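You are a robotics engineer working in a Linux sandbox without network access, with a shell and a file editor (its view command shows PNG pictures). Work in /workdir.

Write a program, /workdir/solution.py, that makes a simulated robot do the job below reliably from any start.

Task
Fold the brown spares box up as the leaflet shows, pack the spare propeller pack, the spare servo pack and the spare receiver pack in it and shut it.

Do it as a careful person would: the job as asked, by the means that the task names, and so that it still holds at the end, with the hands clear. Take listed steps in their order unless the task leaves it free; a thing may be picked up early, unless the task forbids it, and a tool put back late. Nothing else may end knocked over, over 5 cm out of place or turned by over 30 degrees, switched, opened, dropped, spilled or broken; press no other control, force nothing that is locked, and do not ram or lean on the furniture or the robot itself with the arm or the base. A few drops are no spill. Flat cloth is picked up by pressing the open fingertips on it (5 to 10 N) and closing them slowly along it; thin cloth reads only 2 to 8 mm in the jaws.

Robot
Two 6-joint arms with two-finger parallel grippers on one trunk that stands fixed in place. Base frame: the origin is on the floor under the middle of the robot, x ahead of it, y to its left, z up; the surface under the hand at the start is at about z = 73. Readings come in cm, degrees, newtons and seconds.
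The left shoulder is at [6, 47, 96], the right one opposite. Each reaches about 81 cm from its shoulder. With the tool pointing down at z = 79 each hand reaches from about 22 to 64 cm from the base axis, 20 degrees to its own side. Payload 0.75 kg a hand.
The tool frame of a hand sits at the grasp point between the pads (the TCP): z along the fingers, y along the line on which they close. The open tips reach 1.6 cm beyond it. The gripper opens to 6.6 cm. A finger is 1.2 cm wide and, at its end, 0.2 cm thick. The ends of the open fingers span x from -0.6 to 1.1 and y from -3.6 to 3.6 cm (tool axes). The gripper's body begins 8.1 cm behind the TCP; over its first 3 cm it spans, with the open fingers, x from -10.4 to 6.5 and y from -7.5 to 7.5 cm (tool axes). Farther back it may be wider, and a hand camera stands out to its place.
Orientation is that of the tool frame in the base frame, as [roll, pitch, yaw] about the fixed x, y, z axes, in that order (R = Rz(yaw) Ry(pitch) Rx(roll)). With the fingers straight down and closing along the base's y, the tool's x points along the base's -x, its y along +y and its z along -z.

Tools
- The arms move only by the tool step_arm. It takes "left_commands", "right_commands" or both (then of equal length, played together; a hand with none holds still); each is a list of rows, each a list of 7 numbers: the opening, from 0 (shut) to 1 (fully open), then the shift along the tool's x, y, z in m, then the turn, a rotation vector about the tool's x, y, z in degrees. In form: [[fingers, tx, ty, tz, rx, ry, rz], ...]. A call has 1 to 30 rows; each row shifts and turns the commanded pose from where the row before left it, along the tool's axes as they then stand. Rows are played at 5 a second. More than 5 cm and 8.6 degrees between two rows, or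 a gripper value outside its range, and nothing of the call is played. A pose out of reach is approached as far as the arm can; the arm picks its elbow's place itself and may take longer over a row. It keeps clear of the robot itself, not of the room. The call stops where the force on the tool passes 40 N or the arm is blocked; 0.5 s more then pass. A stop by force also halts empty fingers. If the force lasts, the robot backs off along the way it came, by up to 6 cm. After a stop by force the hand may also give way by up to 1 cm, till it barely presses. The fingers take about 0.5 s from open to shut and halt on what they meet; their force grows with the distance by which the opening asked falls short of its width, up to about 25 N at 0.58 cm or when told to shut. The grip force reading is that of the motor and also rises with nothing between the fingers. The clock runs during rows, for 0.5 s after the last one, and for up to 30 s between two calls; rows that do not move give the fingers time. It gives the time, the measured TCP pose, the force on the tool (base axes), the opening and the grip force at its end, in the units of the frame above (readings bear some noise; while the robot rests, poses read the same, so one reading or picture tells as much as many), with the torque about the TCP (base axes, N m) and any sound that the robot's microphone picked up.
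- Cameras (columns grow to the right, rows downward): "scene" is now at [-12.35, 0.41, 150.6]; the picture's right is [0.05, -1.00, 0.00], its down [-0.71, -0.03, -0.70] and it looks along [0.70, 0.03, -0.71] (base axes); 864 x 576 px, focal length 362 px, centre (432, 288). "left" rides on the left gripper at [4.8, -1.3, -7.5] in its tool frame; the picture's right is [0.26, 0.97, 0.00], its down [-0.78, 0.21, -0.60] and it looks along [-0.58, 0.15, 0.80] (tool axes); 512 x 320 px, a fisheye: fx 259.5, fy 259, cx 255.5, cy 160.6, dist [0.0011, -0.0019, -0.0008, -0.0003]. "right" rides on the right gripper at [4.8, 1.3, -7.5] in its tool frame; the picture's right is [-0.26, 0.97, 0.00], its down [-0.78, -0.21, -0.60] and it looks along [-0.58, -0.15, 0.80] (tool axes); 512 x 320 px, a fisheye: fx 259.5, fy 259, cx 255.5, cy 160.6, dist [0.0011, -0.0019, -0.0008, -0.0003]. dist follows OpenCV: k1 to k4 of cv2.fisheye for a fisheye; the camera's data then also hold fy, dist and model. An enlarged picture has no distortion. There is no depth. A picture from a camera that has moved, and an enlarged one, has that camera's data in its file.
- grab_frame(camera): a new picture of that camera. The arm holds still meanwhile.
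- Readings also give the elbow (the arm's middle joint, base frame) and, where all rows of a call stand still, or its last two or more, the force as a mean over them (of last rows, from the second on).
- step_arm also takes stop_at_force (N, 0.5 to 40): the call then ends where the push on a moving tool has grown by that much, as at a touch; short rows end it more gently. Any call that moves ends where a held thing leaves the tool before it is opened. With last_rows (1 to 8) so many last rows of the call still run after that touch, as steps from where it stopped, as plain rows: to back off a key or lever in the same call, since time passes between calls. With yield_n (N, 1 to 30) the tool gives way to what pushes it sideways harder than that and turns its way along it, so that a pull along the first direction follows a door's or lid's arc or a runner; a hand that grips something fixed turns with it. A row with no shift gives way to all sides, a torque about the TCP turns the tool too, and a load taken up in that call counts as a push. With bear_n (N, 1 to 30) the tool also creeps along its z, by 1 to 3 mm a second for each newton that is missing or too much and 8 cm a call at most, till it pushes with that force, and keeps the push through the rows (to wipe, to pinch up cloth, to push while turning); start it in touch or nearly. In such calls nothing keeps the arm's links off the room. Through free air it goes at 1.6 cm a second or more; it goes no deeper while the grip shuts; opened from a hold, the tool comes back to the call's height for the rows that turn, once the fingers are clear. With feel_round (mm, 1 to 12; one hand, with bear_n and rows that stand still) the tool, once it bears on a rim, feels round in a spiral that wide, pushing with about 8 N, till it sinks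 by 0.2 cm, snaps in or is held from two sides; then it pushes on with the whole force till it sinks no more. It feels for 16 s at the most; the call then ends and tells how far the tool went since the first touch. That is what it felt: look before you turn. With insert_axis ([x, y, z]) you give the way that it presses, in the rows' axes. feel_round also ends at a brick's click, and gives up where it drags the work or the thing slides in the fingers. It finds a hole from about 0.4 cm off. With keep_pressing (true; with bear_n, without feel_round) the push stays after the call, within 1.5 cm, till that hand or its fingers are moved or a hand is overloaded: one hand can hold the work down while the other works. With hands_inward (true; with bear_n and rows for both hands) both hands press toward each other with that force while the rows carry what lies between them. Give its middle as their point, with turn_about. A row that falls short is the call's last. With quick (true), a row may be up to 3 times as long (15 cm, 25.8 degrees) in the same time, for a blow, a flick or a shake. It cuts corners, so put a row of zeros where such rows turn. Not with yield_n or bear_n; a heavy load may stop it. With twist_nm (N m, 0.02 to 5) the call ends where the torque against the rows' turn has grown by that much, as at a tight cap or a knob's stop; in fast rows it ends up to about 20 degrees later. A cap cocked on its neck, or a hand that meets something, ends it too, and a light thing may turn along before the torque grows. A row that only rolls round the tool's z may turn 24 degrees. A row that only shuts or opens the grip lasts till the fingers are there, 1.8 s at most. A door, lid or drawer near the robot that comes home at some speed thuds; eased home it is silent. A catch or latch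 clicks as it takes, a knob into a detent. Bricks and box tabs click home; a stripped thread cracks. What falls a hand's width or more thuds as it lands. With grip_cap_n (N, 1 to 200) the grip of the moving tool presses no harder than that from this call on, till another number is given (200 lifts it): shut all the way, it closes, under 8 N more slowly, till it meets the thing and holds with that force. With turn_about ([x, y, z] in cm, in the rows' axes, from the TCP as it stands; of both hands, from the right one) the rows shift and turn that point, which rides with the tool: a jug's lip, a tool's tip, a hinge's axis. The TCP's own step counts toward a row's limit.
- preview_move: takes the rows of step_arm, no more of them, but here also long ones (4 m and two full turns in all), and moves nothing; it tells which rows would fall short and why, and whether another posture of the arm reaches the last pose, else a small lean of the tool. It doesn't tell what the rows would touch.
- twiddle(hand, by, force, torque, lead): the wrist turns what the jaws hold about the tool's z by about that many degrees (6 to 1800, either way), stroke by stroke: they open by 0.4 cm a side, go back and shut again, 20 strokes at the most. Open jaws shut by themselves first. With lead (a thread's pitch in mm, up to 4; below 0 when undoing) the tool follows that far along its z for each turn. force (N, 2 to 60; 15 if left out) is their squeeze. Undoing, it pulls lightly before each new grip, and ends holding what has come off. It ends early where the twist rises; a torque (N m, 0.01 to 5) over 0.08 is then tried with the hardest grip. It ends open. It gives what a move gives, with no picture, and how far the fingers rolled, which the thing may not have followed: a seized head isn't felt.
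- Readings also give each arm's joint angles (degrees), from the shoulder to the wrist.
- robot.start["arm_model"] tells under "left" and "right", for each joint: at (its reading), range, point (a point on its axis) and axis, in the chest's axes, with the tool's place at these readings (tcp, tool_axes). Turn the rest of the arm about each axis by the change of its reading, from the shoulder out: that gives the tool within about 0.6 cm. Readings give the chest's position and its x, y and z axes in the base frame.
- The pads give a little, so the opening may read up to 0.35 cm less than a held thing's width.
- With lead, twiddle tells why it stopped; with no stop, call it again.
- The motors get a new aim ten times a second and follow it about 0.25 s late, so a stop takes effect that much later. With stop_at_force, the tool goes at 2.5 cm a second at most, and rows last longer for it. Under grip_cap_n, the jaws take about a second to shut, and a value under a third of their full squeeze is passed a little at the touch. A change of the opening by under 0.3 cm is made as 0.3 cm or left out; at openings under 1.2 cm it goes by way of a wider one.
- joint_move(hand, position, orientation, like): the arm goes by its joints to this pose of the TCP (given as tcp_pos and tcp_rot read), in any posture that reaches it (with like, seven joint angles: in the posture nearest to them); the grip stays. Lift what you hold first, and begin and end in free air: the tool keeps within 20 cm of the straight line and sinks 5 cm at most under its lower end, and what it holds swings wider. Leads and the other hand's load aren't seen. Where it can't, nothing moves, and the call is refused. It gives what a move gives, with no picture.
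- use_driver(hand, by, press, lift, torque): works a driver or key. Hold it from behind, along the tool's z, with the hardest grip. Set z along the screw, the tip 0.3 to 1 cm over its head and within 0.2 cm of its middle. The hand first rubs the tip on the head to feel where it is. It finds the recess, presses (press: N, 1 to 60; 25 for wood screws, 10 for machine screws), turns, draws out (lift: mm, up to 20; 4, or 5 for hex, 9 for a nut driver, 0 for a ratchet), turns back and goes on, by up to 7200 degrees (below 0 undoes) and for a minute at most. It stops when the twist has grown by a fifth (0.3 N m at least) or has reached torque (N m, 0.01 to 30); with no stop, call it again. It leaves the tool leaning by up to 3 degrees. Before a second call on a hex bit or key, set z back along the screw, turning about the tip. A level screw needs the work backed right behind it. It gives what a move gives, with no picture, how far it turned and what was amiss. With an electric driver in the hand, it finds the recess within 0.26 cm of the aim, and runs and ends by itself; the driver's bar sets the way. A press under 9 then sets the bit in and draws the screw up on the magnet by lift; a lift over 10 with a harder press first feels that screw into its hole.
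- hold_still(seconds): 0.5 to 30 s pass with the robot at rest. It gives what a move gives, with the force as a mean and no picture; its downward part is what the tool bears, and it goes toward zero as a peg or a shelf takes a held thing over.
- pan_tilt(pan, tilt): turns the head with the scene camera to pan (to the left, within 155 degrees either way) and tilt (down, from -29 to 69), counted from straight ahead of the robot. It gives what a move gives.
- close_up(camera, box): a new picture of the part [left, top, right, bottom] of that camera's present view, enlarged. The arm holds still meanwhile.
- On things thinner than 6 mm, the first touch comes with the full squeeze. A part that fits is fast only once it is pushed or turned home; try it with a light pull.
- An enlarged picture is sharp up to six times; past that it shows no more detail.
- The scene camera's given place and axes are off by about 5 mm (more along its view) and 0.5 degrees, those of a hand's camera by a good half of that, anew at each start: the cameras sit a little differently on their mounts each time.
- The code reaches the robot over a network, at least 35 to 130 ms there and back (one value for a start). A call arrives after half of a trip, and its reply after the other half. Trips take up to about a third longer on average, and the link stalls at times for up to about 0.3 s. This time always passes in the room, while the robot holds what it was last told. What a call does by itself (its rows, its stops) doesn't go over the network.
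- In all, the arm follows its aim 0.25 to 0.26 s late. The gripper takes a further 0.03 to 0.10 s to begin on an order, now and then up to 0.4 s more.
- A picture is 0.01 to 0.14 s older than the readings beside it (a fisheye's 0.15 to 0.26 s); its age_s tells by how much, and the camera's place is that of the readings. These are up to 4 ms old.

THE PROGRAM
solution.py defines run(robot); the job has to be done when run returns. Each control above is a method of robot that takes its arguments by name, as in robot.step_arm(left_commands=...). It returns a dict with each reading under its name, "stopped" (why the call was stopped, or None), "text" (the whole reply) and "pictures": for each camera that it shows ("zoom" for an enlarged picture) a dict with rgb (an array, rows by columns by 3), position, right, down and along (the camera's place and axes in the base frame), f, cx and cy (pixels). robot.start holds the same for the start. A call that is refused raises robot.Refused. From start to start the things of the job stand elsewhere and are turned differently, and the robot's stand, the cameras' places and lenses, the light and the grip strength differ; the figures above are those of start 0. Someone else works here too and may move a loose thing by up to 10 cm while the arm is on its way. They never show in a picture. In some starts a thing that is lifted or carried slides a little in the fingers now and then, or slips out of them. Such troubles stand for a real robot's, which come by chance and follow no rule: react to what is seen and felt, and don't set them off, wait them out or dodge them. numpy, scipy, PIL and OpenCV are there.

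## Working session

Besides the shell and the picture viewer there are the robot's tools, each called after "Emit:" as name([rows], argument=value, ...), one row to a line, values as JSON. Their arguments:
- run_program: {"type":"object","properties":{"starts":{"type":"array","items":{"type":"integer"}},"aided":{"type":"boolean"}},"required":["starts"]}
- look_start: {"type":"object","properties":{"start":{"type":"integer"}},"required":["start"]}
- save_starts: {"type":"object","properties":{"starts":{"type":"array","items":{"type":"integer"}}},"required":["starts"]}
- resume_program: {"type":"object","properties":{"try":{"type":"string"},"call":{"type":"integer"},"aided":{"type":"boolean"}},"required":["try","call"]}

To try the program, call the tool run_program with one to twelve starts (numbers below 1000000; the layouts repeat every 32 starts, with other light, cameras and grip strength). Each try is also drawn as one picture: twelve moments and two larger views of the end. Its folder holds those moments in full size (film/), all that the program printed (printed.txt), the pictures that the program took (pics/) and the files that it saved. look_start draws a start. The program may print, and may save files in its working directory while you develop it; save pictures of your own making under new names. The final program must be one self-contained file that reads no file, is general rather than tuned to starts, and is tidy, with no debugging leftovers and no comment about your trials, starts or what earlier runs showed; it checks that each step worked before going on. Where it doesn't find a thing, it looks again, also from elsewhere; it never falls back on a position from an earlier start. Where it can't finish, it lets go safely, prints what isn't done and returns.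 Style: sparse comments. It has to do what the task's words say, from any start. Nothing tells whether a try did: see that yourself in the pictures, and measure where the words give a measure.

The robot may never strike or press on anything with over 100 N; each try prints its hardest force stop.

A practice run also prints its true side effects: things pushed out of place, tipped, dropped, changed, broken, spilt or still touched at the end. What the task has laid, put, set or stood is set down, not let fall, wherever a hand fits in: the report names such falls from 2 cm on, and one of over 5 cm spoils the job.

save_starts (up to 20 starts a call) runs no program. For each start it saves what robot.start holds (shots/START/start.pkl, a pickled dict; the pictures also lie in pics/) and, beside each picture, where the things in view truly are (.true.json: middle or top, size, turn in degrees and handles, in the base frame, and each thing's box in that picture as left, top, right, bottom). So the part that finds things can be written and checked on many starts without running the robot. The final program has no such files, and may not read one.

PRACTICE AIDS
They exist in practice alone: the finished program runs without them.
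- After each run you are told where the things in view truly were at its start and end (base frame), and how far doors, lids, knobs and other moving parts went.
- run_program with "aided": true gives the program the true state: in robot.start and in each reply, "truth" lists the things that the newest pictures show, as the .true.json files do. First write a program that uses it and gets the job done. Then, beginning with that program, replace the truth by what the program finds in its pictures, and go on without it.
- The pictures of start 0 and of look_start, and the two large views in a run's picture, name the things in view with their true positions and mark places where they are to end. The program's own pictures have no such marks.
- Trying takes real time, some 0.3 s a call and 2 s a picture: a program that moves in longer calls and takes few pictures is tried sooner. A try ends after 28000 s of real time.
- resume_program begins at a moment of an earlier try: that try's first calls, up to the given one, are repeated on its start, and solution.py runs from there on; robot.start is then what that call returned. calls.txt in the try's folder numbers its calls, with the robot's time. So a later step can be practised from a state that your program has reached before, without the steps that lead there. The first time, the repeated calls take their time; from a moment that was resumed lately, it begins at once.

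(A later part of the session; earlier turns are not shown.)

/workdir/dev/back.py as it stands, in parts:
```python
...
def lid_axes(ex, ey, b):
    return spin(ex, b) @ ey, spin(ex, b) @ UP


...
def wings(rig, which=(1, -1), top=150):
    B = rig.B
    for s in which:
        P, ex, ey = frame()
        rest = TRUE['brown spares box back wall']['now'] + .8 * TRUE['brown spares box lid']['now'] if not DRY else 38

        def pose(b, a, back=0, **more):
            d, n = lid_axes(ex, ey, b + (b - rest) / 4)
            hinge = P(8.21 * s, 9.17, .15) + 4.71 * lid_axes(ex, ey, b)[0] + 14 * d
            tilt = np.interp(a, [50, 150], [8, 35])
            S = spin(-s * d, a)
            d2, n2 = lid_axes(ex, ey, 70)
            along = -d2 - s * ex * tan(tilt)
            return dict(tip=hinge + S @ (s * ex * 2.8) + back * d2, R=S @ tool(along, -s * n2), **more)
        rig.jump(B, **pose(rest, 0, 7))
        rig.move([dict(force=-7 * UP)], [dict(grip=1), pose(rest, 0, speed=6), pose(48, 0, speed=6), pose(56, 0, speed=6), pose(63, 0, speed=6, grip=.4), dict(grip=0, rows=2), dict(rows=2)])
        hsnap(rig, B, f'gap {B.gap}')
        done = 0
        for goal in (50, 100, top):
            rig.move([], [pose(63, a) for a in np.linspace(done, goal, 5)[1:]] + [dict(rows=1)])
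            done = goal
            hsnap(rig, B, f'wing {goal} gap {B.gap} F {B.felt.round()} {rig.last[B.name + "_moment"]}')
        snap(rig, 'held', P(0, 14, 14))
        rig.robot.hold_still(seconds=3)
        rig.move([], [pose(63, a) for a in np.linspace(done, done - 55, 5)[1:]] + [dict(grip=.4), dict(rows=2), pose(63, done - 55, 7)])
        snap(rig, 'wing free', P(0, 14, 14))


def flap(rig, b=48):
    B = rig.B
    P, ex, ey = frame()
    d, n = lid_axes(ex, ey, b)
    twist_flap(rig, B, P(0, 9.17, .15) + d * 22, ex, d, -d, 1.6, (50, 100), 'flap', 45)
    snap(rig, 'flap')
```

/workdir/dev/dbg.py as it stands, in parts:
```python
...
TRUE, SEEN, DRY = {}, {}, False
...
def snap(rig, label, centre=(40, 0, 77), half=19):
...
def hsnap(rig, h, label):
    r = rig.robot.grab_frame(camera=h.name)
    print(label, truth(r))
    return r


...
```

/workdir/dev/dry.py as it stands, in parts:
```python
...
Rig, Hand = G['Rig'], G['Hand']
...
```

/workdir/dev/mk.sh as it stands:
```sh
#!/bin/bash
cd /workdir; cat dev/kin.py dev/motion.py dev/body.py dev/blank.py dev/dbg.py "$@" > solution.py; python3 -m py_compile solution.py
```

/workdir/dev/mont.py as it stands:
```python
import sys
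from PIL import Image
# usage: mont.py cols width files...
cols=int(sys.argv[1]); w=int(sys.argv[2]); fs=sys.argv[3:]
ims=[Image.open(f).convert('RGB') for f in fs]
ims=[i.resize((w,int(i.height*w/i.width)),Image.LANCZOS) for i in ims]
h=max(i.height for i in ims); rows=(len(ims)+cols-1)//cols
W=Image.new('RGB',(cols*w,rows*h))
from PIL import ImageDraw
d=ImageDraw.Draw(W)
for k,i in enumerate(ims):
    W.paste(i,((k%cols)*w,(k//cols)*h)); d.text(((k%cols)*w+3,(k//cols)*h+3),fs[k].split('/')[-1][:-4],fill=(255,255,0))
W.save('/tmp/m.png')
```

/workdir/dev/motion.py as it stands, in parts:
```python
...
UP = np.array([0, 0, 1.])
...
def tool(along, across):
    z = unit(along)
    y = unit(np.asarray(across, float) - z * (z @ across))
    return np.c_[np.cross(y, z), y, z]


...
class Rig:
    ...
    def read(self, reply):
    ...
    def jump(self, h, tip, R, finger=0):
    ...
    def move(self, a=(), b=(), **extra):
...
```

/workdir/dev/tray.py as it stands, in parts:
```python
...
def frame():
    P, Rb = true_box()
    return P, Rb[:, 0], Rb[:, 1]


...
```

```bash
cd /workdir && ls runs/048_start1/pics/*zoom.png | tail -3; python3 dev/mont.py 2 760 $(ls runs/048_start1/pics/*zoom.png | tail -2) $(ls runs/048_start1/pics/*right.png | tail -4 | sed -n '1p;4p'); tail -2 runs/048_start1/calls.txt
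```

```text
runs/048_start1/pics/279_zoom.png
runs/048_start1/pics/290_zoom.png
runs/048_start1/pics/293_zoom.png
246 389.4 s step_arm
247 389.5 s close_up
```

View /tmp/m.png

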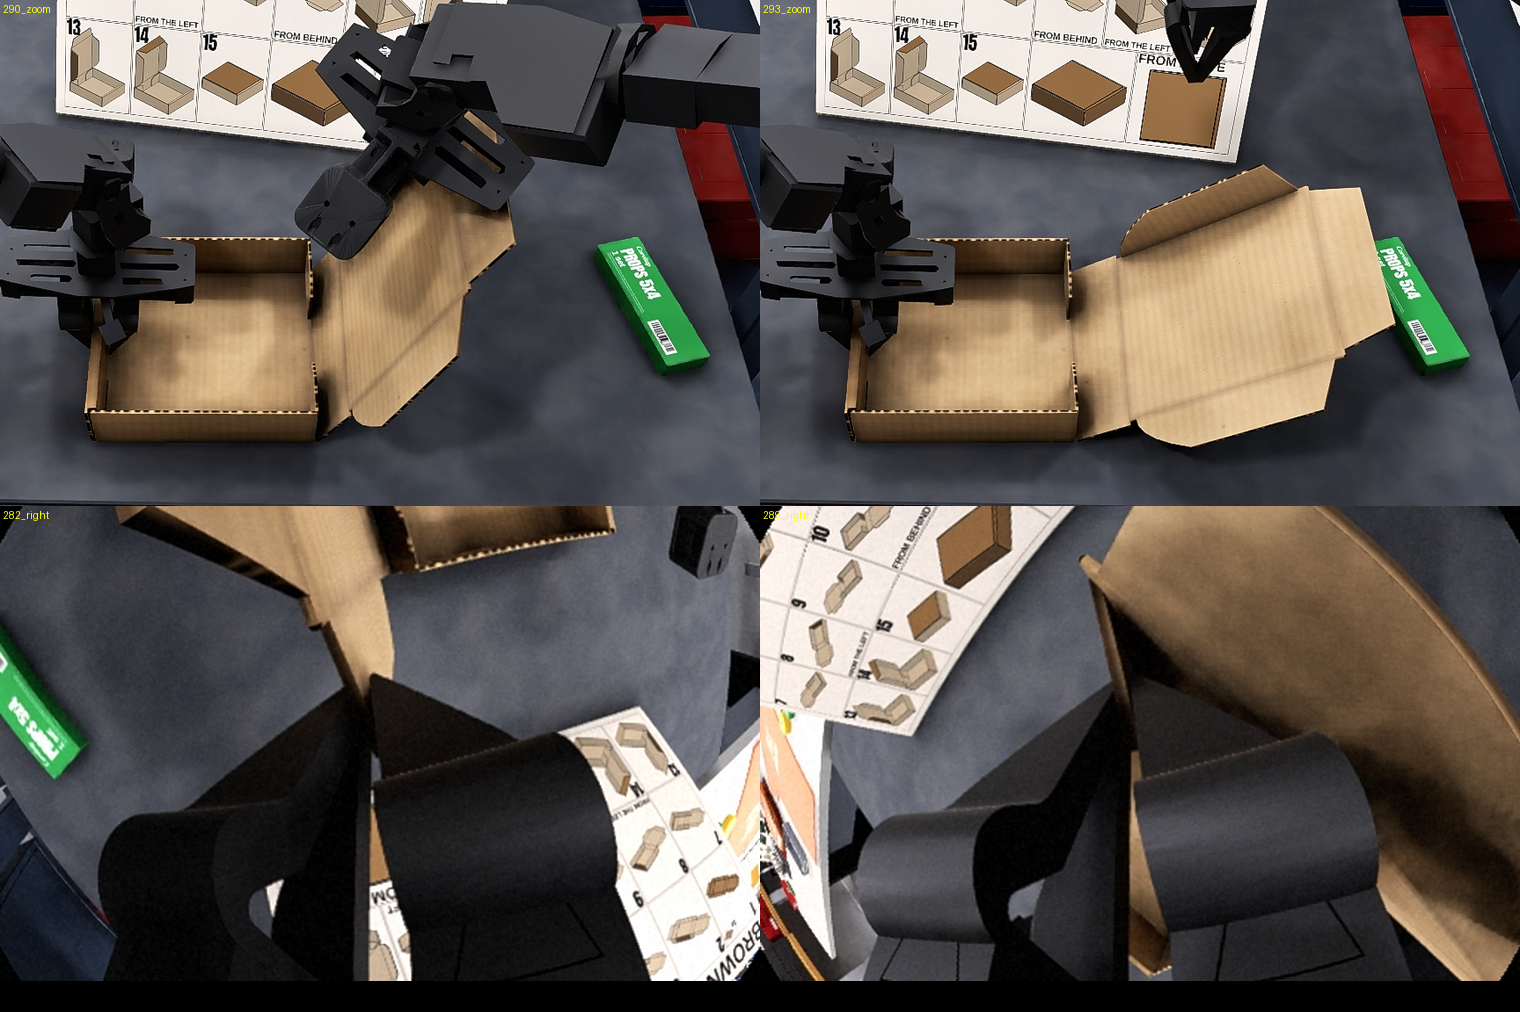

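```bash
cd /workdir
python3 - <<'E'
s=open('dev/back.py').read()
s=s.replace("rest = TRUE['brown spares box back wall']['now'] + .8 * TRUE['brown spares box lid']['now'] if not DRY else 38","rest = 34")
s=s.replace("tilt = np.interp(a, [50, 150], [8, 35])","tilt = np.interp(a, [50, 150], [8, 42]) if b > 55 else -4")
s=s.replace("top=150","top=156")
i=s.index("def flap")
s=s[:i]+'''def flap(rig, b=35, top=102):
    B = rig.B
    P, ex, ey = frame()
    hinge = P(0, 9.17, .15) + lid_axes(ex, ey, b)[0] * 22

    def pose(a, back=0, gap=0, **more):
        d, n = lid_axes(ex, ey, b + a)
        return dict(tip=hinge + d * (1.1 + back), R=tool(-d, n), grip=gap / 6.6, **more)
    rig.jump(B, pose(0, 7)['tip'], pose(0)['R'])
    rig.move([dict(force=-7 * UP)], [pose(0, 7, 6.6), pose(0, 0, 6.6, speed=6), pose(0, rows=4), dict(rows=2)])
    hsnap(rig, B, f'gap {B.gap}')
    pull = 2 * lid_axes(ex, ey, b)[0]
    for part in ((15, 30, 45, 60), (75, 90, top)):
        rig.move([], [pose(a, force=pull) for a in part] + [dict(rows=1)])
        snap(rig, f'flap {part[-1]} gap {B.gap} F {B.felt.round()}', P(0, 14, 14))
    rig.move([], [dict(rows=5)] + [pose(a, force=0 * UP) for a in (85, 70, 55)] + [pose(50, 0, 4), pose(50, 7, 4)])
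    snap(rig, 'flap', P(0, 14, 14))
'''
open('dev/back.py','w').write(s)
E
cat > dev/r.py <<'E'

def run(robot):
    rig = Rig(robot)
    snap(rig, 'start')
    rig.A.grip = 0
    wings(rig, (1,))
    flap(rig)
E
dev/mk.sh dev/tray.py dev/back.py dev/r.py; python3 dev/dry.py 37.3,3.3,181 'hold_tray(rig);wings(rig);flap(rig)'|tail -17
```

```text
j B q1<-8 q3 24>24 q4 52..52 q5 -160..-160 | d 26.8 plat 9.6 low 22.8 far 29
m A q1<39 q3 0>0 q4 51..51 q5 -49..-49 B q1<4 q3 24>7 q4 35..52 q5 -166..-127 | d 19.5 plat 3.4 low 10.0 far 46
m B q1<7 q3 6>4 q4 40..50 q5 -120..-74 | d 16.4 plat 7.9 low 23.2 far 26
m B q1<24 q3 2>1 q4 52..80 q5 -69..-25 | d 7.9 plat 9.1 low 24.8 far 33
m B q1<40 q3 2>24 q4 84..105 q5 -22..11 | d 6.9 plat 13.4 low 20.0 far 45
m B q1<40 q3 22>1 q4 81..105 q5 -26..8 | d 7.0 plat 13.0 low 20.7 far 44
j B q1<22 q3 20>20 q4 59..59 q5 12..12 | d 28.4 plat 27.7 low 22.8 far 48
m A q1<39 q3 0>0 q4 51..51 q5 -49..-49 B q1<40 q3 20>22 q4 49..79 q5 10..24 | d 19.4 plat 16.8 low 10.0 far 56
m B q1<42 q3 21>14 q4 80..82 q5 -18..19 | d 16.3 plat 22.8 low 23.2 far 56
m B q1<45 q3 13>-6 q4 84..91 q5 -54..-21 | d 7.8 plat 21.1 low 25.2 far 51
m B q1<40 q3 -9>-43 q4 48..85 q5 -69..-57 | d 7.0 plat 12.0 low 20.0 far 42
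m B q1<41 q3 -39>-7 q4 52..96 q5 -69..-55 | d 6.9 plat 12.9 low 20.7 far 44
j B q1<11 q3 62>62 q4 68..68 q5 -41..-41 | d 34.6 plat 18.1 low 16.4 far 45
m A q1<39 q3 0>0 q4 51..51 q5 -49..-49 B q1<18 q3 62>72 q4 59..68 q5 -46..-41 | d 29.3 plat 16.8 low 10.0 far 46
m B q1<17 q3 67>-4 q4 47..64 q5 -40..39 | d 21.7 plat 17.6 low 13.4 far 45
m B q1<41 q3 -8>-28 q4 68..101 q5 43..55 | d 12.8 plat 17.3 low 14.1 far 45
m B q1<41 q3 -28>5 q4 56..101 q5 30..55 | d 12.8 plat 17.3 low 14.1 far 45
```

```bash
cd /workdir && ls -la . dev runs | head -120
```

```text
.:
total 72
drwxr-xr-x  8 agent agent  4096 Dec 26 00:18 .
drwxr-xr-x 22 root  root   4096 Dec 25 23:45 ..
drwxr-xr-x  2 agent agent  4096 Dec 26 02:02 __pycache__
drwxr-xr-x  2 agent agent  4096 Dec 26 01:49 dev
drwxr-xr-x  2 agent agent  4096 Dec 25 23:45 pics
drwxr-xr-x 48 agent agent  4096 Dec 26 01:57 runs
drwxr-xr-x 34 agent agent  4096 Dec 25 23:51 shots
-rw-r--r--  1 agent agent 31614 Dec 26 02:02 solution.py
drwxr-xr-x  3 agent agent  4096 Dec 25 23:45 start0

dev:
total 124
drwxr-xr-x 2 agent agent  4096 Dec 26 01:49 .
drwxr-xr-x 8 agent agent  4096 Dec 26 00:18 ..
-rw-r--r-- 1 agent agent  5419 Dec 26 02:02 back.py
-rw-r--r-- 1 agent agent  2155 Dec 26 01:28 blank.py
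-rw-r--r-- 1 agent agent  2017 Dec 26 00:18 body.py
-rw-r--r-- 1 agent agent  2920 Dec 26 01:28 dbg.py
-rw-r--r-- 1 agent agent  2581 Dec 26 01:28 dry.py
-rw-r--r-- 1 agent agent  1756 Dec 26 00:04 exp1.py
-rw-r--r-- 1 agent agent  2047 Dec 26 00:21 exp2.py
-rw-r--r-- 1 agent agent  3581 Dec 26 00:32 exp3.py
-rw-r--r-- 1 agent agent   901 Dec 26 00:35 exp4.py
-rw-r--r-- 1 agent agent  1175 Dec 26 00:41 exp5.py
-rw-r--r-- 1 agent agent   815 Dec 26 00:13 fitk.py
-rw-r--r-- 1 agent agent  1206 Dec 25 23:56 geo.py
-rw-r--r-- 1 agent agent  2243 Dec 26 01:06 kin.py
-rwxr-xr-x 1 agent agent   256 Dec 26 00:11 last.sh
-rwxr-xr-x 1 agent agent   144 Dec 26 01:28 mk.sh
-rw-r--r-- 1 agent agent   556 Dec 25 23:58 mont.py
-rw-r--r-- 1 agent agent  6685 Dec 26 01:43 motion.py
-rw-r--r-- 1 agent agent   969 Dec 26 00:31 off.py
-rw-r--r-- 1 agent agent  1314 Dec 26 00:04 plot.py
-rw-r--r-- 1 agent agent   115 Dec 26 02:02 r.py
-rw-r--r-- 1 agent agent  1180 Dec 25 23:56 rect.py
-rw-r--r-- 1 agent agent   399 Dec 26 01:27 rect2.py
-rw-r--r-- 1 agent agent  1263 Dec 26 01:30 scan.py
-rw-r--r-- 1 agent agent   792 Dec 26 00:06 tops.py
-rw-r--r-- 1 agent agent 10060 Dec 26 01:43 tray.py

runs:
total 192
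drwxr-xr-x 48 agent agent 4096 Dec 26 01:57 .
drwxr-xr-x  8 agent agent 4096 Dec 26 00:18 ..
drwxr-xr-x  4 agent agent 4096 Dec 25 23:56 003_start0
drwxr-xr-x  4 agent agent 4096 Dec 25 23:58 004_start0
drwxr-xr-x  4 agent agent 4096 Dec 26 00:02 005_start0
drwxr-xr-x  4 agent agent 4096 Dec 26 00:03 006_start0
drwxr-xr-x  4 agent agent 4096 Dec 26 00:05 007_start0
drwxr-xr-x  4 agent agent 4096 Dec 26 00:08 008_start2
drwxr-xr-x  3 agent agent 4096 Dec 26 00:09 009_start2
drwxr-xr-x  4 agent agent 4096 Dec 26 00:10 010_start1
drwxr-xr-x  4 agent agent 4096 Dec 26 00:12 011_start1
drwxr-xr-x  4 agent agent 4096 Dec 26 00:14 012_start1
drwxr-xr-x  4 agent agent 4096 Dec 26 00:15 013_start1
drwxr-xr-x  4 agent agent 4096 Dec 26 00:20 014_start1
drwxr-xr-x  4 agent agent 4096 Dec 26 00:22 015_start1
drwxr-xr-x  4 agent agent 4096 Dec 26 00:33 016_start1
drwxr-xr-x  3 agent agent 4096 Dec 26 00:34 017_start1
drwxr-xr-x  4 agent agent 4096 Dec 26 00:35 018_start1
drwxr-xr-x  4 agent agent 4096 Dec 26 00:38 019_start1
drwxr-xr-x  4 agent agent 4096 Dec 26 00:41 020_start1
drwxr-xr-x  4 agent agent 4096 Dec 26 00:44 021_start1
drwxr-xr-x  4 agent agent 4096 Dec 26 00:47 022_start1
drwxr-xr-x  4 agent agent 4096 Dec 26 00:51 023_start1
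drwxr-xr-x  4 agent agent 4096 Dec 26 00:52 024_start1
drwxr-xr-x  4 agent agent 4096 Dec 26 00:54 025_start1
drwxr-xr-x  4 agent agent 4096 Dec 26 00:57 026_start1
drwxr-xr-x  4 agent agent 4096 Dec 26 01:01 027_start1
drwxr-xr-x  4 agent agent 4096 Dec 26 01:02 028_start1
drwxr-xr-x  4 agent agent 4096 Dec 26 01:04 029_start1
drwxr-xr-x  4 agent agent 4096 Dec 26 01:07 030_start1
drwxr-xr-x  4 agent agent 4096 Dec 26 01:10 031_start1
drwxr-xr-x  4 agent agent 4096 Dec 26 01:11 032_start1
drwxr-xr-x  4 agent agent 4096 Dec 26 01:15 033_start1
drwxr-xr-x  4 agent agent 4096 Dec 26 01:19 034_start1
drwxr-xr-x  4 agent agent 4096 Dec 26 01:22 035_start1
drwxr-xr-x  4 agent agent 4096 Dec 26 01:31 036_start1
drwxr-xr-x  4 agent agent 4096 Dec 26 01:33 037_start1
drwxr-xr-x  4 agent agent 4096 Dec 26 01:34 038_start1
drwxr-xr-x  4 agent agent 4096 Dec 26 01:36 039_start1
drwxr-xr-x  4 agent agent 4096 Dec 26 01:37 040_start1
drwxr-xr-x  4 agent agent 4096 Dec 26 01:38 041_start1
drwxr-xr-x  4 agent agent 4096 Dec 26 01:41 042_start1
drwxr-xr-x  4 agent agent 4096 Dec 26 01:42 043_start1
drwxr-xr-x  4 agent agent 4096 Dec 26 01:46 044_start1
drwxr-xr-x  4 agent agent 4096 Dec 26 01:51 045_start1
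drwxr-xr-x  4 agent agent 4096 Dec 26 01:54 046_start1
drwxr-xr-x  4 agent agent 4096 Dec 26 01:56 047_start1
drwxr-xr-x  4 agent agent 4096 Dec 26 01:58 048_start1
```

```bash
cd /workdir && cat dev/kin.py dev/motion.py dev/body.py dev/blank.py dev/dbg.py
```

```text
import re

import numpy as np
from scipy.spatial.transform import Rotation as Rot

UPPER, FORE, HAND, BEND = 30.585, 30.0, 19.97, np.radians(11.23)
TOOL = np.array([[0, 0, 1.], [0, 1, 0], [-1, 0, 0]])
LIMITS = np.radians([[-175, 175], [-104, 70], [2, 178], [-175, 175], [-105, 126], [-175, 175]])


def rx(a):
    c, s = np.cos(a), np.sin(a)
    return np.array([[1, 0, 0], [0, c, -s], [0, s, c]])


def ry(a):
    c, s = np.cos(a), np.sin(a)
    return np.array([[c, 0, s], [0, 1, 0], [-s, 0, c]])


def rz(a):
    c, s = np.cos(a), np.sin(a)
    return np.array([[c, -s, 0], [s, c, 0], [0, 0, 1]])


def wrap(a):
    return (a + np.pi) % (2 * np.pi) - np.pi


class Chain:
    def __init__(self, shoulder):
        self.s = np.array(shoulder, float)

    def fk(self, q, jac=False):
        A = rz(q[0])
        elbow = self.s + A @ ry(q[1] + BEND) @ [0, 0, UPPER]
        B = A @ ry(q[1] + q[2] - np.pi / 2)
        wrist = elbow + B[:, 0] * FORE
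        C = B @ rx(q[3])
        D = C @ ry(q[4])
        p = wrist + D[:, 0] * HAND
        R = D @ rx(q[5]) @ TOOL
        if not jac:
            return p, R
        axes = np.array([[0, 0, 1], A[:, 1], A[:, 1], B[:, 0], C[:, 1], D[:, 0]])
        pts = np.array([self.s, self.s, elbow, wrist, wrist, wrist])
        return p, R, np.vstack([np.cross(axes, p - pts).T, axes.T])

    def ik(self, p, R, near=None):
        w = p - R[:, 2] * HAND - self.s
        d = np.linalg.norm(w)
        if d > UPPER + FORE - 0.02:
            return None
        q0 = np.arctan2(w[1], w[0])
        up = np.arctan2(w[2], np.hypot(w[0], w[1]))
        a = np.arccos((UPPER ** 2 + d * d - FORE ** 2) / (2 * UPPER * d))
        b = np.arccos((FORE ** 2 + d * d - UPPER ** 2) / (2 * FORE * d))
        q1 = np.pi / 2 - up - a - BEND
        q2 = b - up - q1 + np.pi / 2
        M = (rz(q0) @ ry(b - up)).T @ R @ TOOL.T
        q4 = np.arccos(np.clip(M[0, 0], -1, 1))
        q3, q5 = np.arctan2(M[1, 0], -M[2, 0]), np.arctan2(M[0, 1], M[0, 2])
        q = np.array([q0, q1, q2, q3, q4, q5])
        if near is not None:
            f = np.array([q0, q1, q2, wrap(q3 + np.pi), -q4, wrap(q5 + np.pi)])
            if np.abs(f - near).sum() < np.abs(q - near).sum():
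                return f
        return q


TIP, JAW = np.array([0.25, 0, 1.6]), 3.3
STIFF = np.array([72, 225, 240, 58, 85, 20])
UP = np.array([0, 0, 1.])


def unit(v):
    v = np.asarray(v, float)
    return v / np.linalg.norm(v)


def tool(along, across):
    z = unit(along)
    y = unit(np.asarray(across, float) - z * (z @ across))
    return np.c_[np.cross(y, z), y, z]


def turn_between(A, B):
    return Rot.from_matrix(A.T @ B).as_rotvec()


class Stuck(Exception):
    pass


class Hand:
    def __init__(self, name, side):
        self.name, self.side = name, side
        self.chain = Chain([6, 47 * side, 96])
        self.cmd = self.tip = self.R = self.q = None
        self.lead, self.force, self.grip = np.zeros(6), np.zeros(3), 1.0
        self.shift, self.twist = np.zeros(3), np.eye(3)

    def joints(self, tip, R):
        Rm = R @ self.twist.T
        return self.chain.ik(tip - self.shift - Rm @ TIP, Rm, self.q)

    def finger(self, which):
        return self.at + self.R[:, 1] * which * self.gap / 2

    def sag(self, q):
        p, R, J = self.chain.fk(q, True)
        lever = J[2] + np.cross(J[3:].T, -12 * R[:, 2])[:, 2]
        return np.radians(lever * [0, 0.025, 0.016, 0.1, 0.06, 0]), lever, R, J

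    def resting(self):
        q = self.chain.ik(*self.read, self.q)
        return self.chain.fk(q + self.sag(q)[0])

    def command(self, q, force):
        sag, lever, R, J = self.sag(q)
        band = np.radians([0.27, 0.0140 * abs(lever[1]), 0.34, 0.12, 0.15, 0.12])
        self.lead = np.clip(self.lead + 4 * (q - self.q), -band, band)
        self.q = q
        Jt = J[:3] + np.cross(J[3:].T, R @ TIP).T
        qc = q + sag + self.lead + Jt.T @ force / 100 / STIFF
        if (qc < LIMITS[:, 0]).any() or (qc > LIMITS[:, 1]).any():
            raise Stuck(f'the {self.name} arm is at the end of a joint {np.degrees(qc).round()}')
        return self.chain.fk(qc)

    def rows(self, path):
        out = []
        for w in path:
            tip, R = np.asarray(w.get('tip', self.tip), float), w.get('R', self.R)
            force, grip = np.asarray(w.get('force', self.force), float), w.get('grip', self.grip)
            tip = tip - R[:, 1] * w.get('finger', 0) * JAW * grip
            t0, R0, f0, g0 = self.tip, self.R, self.force, self.grip
            turn = turn_between(R0, R)
            n = max(np.linalg.norm(tip - t0) * 5 / w.get('speed', 10), np.degrees(np.linalg.norm(turn)) / 6.5,
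                    np.linalg.norm(force - f0) / 3, w.get('rows', 1))
            n = int(np.ceil(n - 1e-6))
            for k in range(1, n + 1):
                s = k / n
                q = self.joints(t0 + (tip - t0) * s, R0 @ Rot.from_rotvec(turn * s).as_matrix())
                if q is None:
                    raise Stuck(f'the {self.name} hand cannot reach {np.round(tip)}')
                out.append((g0 + (grip - g0) * s, *self.command(q, f0 + (force - f0) * s)))
            self.tip, self.R, self.force, self.grip = tip, R, force, grip
        return out


def steps(start, poses):
    """Turns absolute poses into rows, and tells for each row which pose it leads to."""
    rows, index = [], []
    p0, R0 = start
    for k, (grip, p, R) in enumerate(poses):
        step, spin = p - p0, turn_between(R0, R)
        m = int(np.ceil(max(np.linalg.norm(step) / 4.8, np.degrees(np.linalg.norm(spin)) / 8.4, 1e-6)))
        for _ in range(m):
            rows.append([float(v) for v in (grip, *(R0.T @ step / m / 100), *np.degrees(spin / m))])
            index.append(k)
            R0 = R0 @ Rot.from_rotvec(spin / m).as_matrix()
        p0 = p
    return rows, index


class Rig:
    def __init__(self, robot):
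        self.robot, self.clicks = robot, 0
        self.A, self.B = Hand('left', 1), Hand('right', -1)
        self.read(robot.start)
        for h in (self.A, self.B):
            self.sync(h)

    def read(self, reply):
        self.last = reply
        self.clicks += reply['text'].count('click')
        for h in (self.A, self.B):
            R = Rot.from_euler('xyz', reply[h.name + '_tcp_rot'], degrees=True).as_matrix()
            h.read = (np.array(reply[h.name + '_tcp_pos'], float), R)
            h.at = h.read[0] + R @ TIP + h.shift
            h.gap = reply[h.name + '_finger_gap']
            h.felt = np.array(reply.get(h.name + '_mean force', reply[h.name + '_wrist_force']), float)

    def sync(self, h):
        h.q = h.chain.ik(*h.read, h.q)
        h.lead, h.force = np.zeros(6), np.zeros(3)
        h.tip, h.R = h.at, h.read[1] @ h.twist
        h.cmd = h.command(h.q, h.force)

    def jump(self, h, tip, R, finger=0):
        tip = tip - R[:, 1] * finger * JAW
        h.q = None
        q = h.joints(np.asarray(tip, float), R)
        if q is None:
            raise Stuck(f'the {h.name} hand cannot reach {np.round(tip)}')
        h.q = q
        h.lead, h.force = np.zeros(6), np.zeros(3)
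        h.cmd = h.command(q, h.force)
        h.tip, h.R = np.asarray(tip, float), R
        angles = Rot.from_matrix(h.cmd[1]).as_euler('xyz', degrees=True)
        like = np.insert(np.degrees(q) * [-h.side, 1, 1, -h.side, 1, -h.side], 2, 0)
        self.read(self.robot.joint_move(hand=h.name, position=h.cmd[0].tolist(), orientation=angles.tolist(), like=like.tolist()))

    def move(self, a=(), b=(), **extra):
        poses = {h: h.rows(path) for h, path in ((self.A, a), (self.B, b)) if len(path) or h.force.any()}
        n = max(map(len, poses.values()))
        for h, p in poses.items():
            p += [p[-1] if p else (h.grip, *h.cmd)] * (n - len(p))
        k = 0
        while k < n:
            size = min(30, n - k)
            while True:
                rows = {h: steps(h.cmd, p[k:k + size]) for h, p in poses.items()}
                count = max(len(r) for r, _ in rows.values())
                if count <= 30:
                    break
                size -= 1
            reply = self.robot.step_arm(**{h.name + '_commands': r + [[r[-1][0]] + [0] * 6] * (count - len(r)) for h, (r, _) in rows.items()}, **extra)
            self.read(reply)
            short = [line for line in reply['text'].splitlines() if 'out of reach' in line]
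            if reply['stopped'] and 'left the tool' in reply['stopped']:
                for h in poses:
                    h.cmd = h.resting()
                k += min(size, int(re.search(r'row (\d+)', reply['stopped'])[1])) - 1
                continue
            if reply['stopped'] or short:
                raise Stuck(reply['stopped'] or short[0])
            k += size
            for h, p in poses.items():
                h.cmd = p[k - 1][1:]

    def go(self, h, path, other=(), **extra):
        self.move(*((path, other) if h is self.A else (other, path)), **extra)


def _block(x0, x1, y0, y1, z0, z1, step=0.8):
    g = [np.linspace(a, b, max(2, int(abs(b - a) / step) + 2)) for a, b in ((x0, x1), (y0, y1), (z0, z1))]
    P = np.stack(np.meshgrid(*g, indexing='ij'), -1)
    keep = np.ones(P.shape[:3], bool)
    keep[1:-1, 1:-1, 1:-1] = False
    return P[keep]


def hand_points(gap, side):
    parts = [_block(-2, 2.3, -7.5, 7.5, -7.3, -10.5), _block(-4.3, -2, -6, 6, -8.5, -11), _block(-4.3, 1.5, -2.5, 2.5, -11, -14),
             _block(-11, -4, -2.4, 2.4, -9.5, -14), _block(3.5, 6.3, -1.3 * side - 1.3, -1.3 * side + 1.3, -6.4, -9), _block(-2.9, 2.9, -2.9, 2.9, -13, -23)]
    fingers = []
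    for z in np.linspace(1.6, -7.3, 24):
        x0, x1 = np.interp(-z, [-1.6, 5.2, 6, 7.3], [-0.3, -2.8, -2.5, -1.5]), np.interp(-z, [-1.6, 5.2, 6, 7.3], [0.8, 3.2, 3.0, 1.5])
        y0, y1 = np.interp(-z, [-1.6, 6], [0, 0.3]), np.interp(-z, [-1.6, 4.6, 7.3], [0.2, 2.6, 2.6])
        b = _block(x0, x1, gap / 2 + y0, gap / 2 + y1, z, z, 0.5)
        fingers += [b, b * [1, -1, 1]]
    return np.vstack(parts), np.vstack(fingers)


def arm_points(h, tip, R, grip):
    body, fingers = hand_points(grip * 6.6, h.side)
    p = np.asarray(tip) - R @ TIP
    q = h.chain.ik(p, R)
    pts = [p + body @ R.T, p + fingers @ R.T]
    if q is not None:
        Bm = rz(q[0]) @ ry(q[1] + q[2] - np.pi / 2)
        pts.append(p - R[:, 2] * HAND + _block(-30, 0, -2.8, 2.8, -2.8, 2.8, 1.5) @ Bm.T)
    return np.vstack(pts), q


def clearance(rig, a=None, b=None):
    from scipy.spatial import cKDTree
    a = a or (rig.A.tip, rig.A.R, rig.A.grip)
    b = b or (rig.B.tip, rig.B.R, rig.B.grip)
    (PA, qa), (PB, qb) = arm_points(rig.A, *a), arm_points(rig.B, *b)
    d = cKDTree(PA).query(PB)[0].min()
    plat = [np.hypot(np.maximum(P[:, 0] - 14.3, 0), np.maximum(P[:, 2] - 91.2, 0)).min() for P in (PA, PB)]
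    qs = ['--' if q is None else np.round(np.degrees(q[2:])).astype(int).tolist() for q in (qa, qb)]
    return f'hands {d:.1f} plat {plat[0]:.1f} {plat[1]:.1f} q {qs[0]} {qs[1]}'


TABLE, CARD = 73.0, 0.3


def _pair(half):
    return [(x, y) for x, y in half] + [(-x, y) for x, y in half[::-1]]


def _panels():
    """name: (parent, a point of the crease, its axis, outline), in the flat blank's axes: x to the right, y to the lid."""
    X, Y = np.eye(3)[:2]
    p = {'base': (None, None, None, _pair([(8.65, -9.15), (8.65, 9.17)])),
         'front': ('base', (0, -9.15), -X, _pair([(8.8, -13.85), (8.8, -9.15)])),
         'top': ('front', (0, -13.85), -X, _pair([(8.5, -14.53), (8.5, -13.85)])),
         'inner': ('top', (0, -14.53), -X, _pair([(3.15, -18.85), (3.3, -19.15), (6.3, -19.15), (6.45, -18.85), (8.1, -18.85), (8.4, -14.53)])),
         'back': ('base', (0, 9.17), X, _pair([(8.65, 9.17), (8.65, 13.88)])),
         'lid': ('back', (0, 13.88), X, _pair([(8.21, 13.88), (8.21, 31.17)])),
         'flap': ('lid', (0, 31.17), X, _pair([(7.7, 31.17), (6.55, 34.95)]))}
    for s in (1, -1):
        for name, parent, point, axis, outline in (
                ('side', 'base', (8.65, 0), -s * Y, [(8.65, -8.82), (13.4, -8.82), (13.4, 8.82), (8.65, 8.82)]),
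                ('front ear', ('side', s), (0, -8.82), -X, [(8.9, -14.65), (12.1, -14.65), (13.15, -12.6), (13.15, -8.82), (8.9, -8.82)]),
                ('back ear', ('side', s), (0, 8.82), X, [(9, 8.82), (13.17, 8.82), (13.17, 12.25), (12.15, 14.15), (9, 14.15)]),
                ('wing', 'lid', (8.21, 0), -s * Y, [(8.21, 14.5), (9, 14.65), (9.75, 15.2), (10.85, 16.5), (12.1, 18.7), (12.1, 28.9), (8.21, 30.3)])):
            p[name, s] = (parent, (point[0] * s, point[1]), axis, [(x * s, y) for x, y in outline[::s]])
    return p


PANELS = _panels()


def spin(axis, degrees):
    return Rot.from_rotvec(np.asarray(axis, float) / np.linalg.norm(axis) * np.radians(degrees)).as_matrix()


def folded(angles):
    """Each panel's turn and shift in the base panel's axes."""
    out = {'base': (np.eye(3), np.zeros(3))}
    for name, (parent, point, axis, _) in list(PANELS.items())[1:]:
        R, t = out[parent]
        S, c = spin(axis, angles.get(name, 0)), np.array([*point, CARD / 2])
        out[name] = (R @ S, t + R @ (c - S @ c))
    return out


SHORT = {'right side': 'rs', 'left side': 'ls', 'right front ear': 'rfe', 'left front ear': 'lfe', 'front wall': 'fw', 'wall top': 'top',
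         'inner wall': 'iw', 'right back ear': 'rbe', 'left back ear': 'lbe', 'back wall': 'bw', 'lid': 'lid', 'right lid wing': 'rw',
         'left lid wing': 'lw', 'lid flap': 'flap'}
TRUE, SEEN, DRY = {}, {}, False


def truth(reply):
    t = {x['name']: x for x in reply.get('truth', [])}
    TRUE.update(t)
    now = {v: round(t['brown spares box ' + k]['now']) for k, v in SHORT.items() if 'brown spares box ' + k in t}
    s = ' '.join(f'{v}={a}' for v, a in now.items() if abs(a - SEEN.get(v, 0)) > 1.5)
    SEEN.update({v: a for v, a in now.items() if abs(a - SEEN.get(v, 0)) > 1.5})
    _ = ' '.join(f"{v}={t['brown spares box ' + k]['now']:.0f}" for k, v in SHORT.items() if 'brown spares box ' + k in t and abs(t['brown spares box ' + k]['now']) > 1.5)
    b = t.get('brown spares box')
    return (f"box {b['centre'][0]},{b['centre'][1]},{b['yaw']:.0f} {'t' + str(b['tilt']) + ' ' if b['tilt'] else ''}" if b else '') + s


def snap(rig, label, centre=(40, 0, 77), half=19):
    c = rig.robot.start['pictures'].get('scene') if rig.robot.start.get('pictures') else None
    if c is None or 'scene' in TRUE:
        if 'scene' not in TRUE:
            TRUE['scene'] = rig.robot.grab_frame(camera='scene')['pictures']['scene']
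        c = TRUE['scene']
    v = np.array(centre) - c['position']
    z = v @ c['along']
    u, w, h = c['cx'] + c['f'] * (v @ c['right']) / z, c['cy'] + c['f'] * (v @ c['down']) / z, half * c['f'] / z
    r = rig.robot.close_up(camera='scene', box=[int(u - 1.5 * h), int(w - h), int(u + 1.5 * h), int(w + h)])
    print(label, truth(r))
    return r


def tell(rig, label, clear=True):
    print(label, *(f"{n} err{np.round(h.at - h.tip, 2).tolist()} F{np.round(h.felt, 1).tolist()}" for n, h in (('A', rig.A), ('B', rig.B))),
          [l for l in rig.last['text'].splitlines() if 'sound' in l or 'hear' in l or 'click' in l] or '', clearance(rig) if clear else '')


def true_box():
    b = TRUE['brown spares box']
    R = rz(np.radians(b['yaw']))
    c = np.array([*b['centre'][:2], 73.0])
    return (lambda x, y, z=0: c + R @ [x, y, z]), R


def hsnap(rig, h, label):
    r = rig.robot.grab_frame(camera=h.name)
    print(label, truth(r))
    return r


LOG = []
_read = Rig.read


def _logged(self, reply):
    _read(self, reply)
    odd = [l for l in reply['text'].splitlines() if not l.startswith(('time_s', 'left', 'right', 'chest', 'head pan', 'stops so far'))]
    if odd and self.A.cmd is not None:
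        print('  >>', *odd)
    if self.A.cmd is not None:
        import pickle
        LOG.append({h.name: dict(cmd=h.cmd, read=h.read, felt=h.felt, moment=reply[h.name + '_moment'], aim=h.tip, force=h.force, q=h.q, lead=h.lead) for h in (self.A, self.B)})
        pickle.dump(LOG, open('log.pkl', 'wb'))


Rig.read = _logged
```

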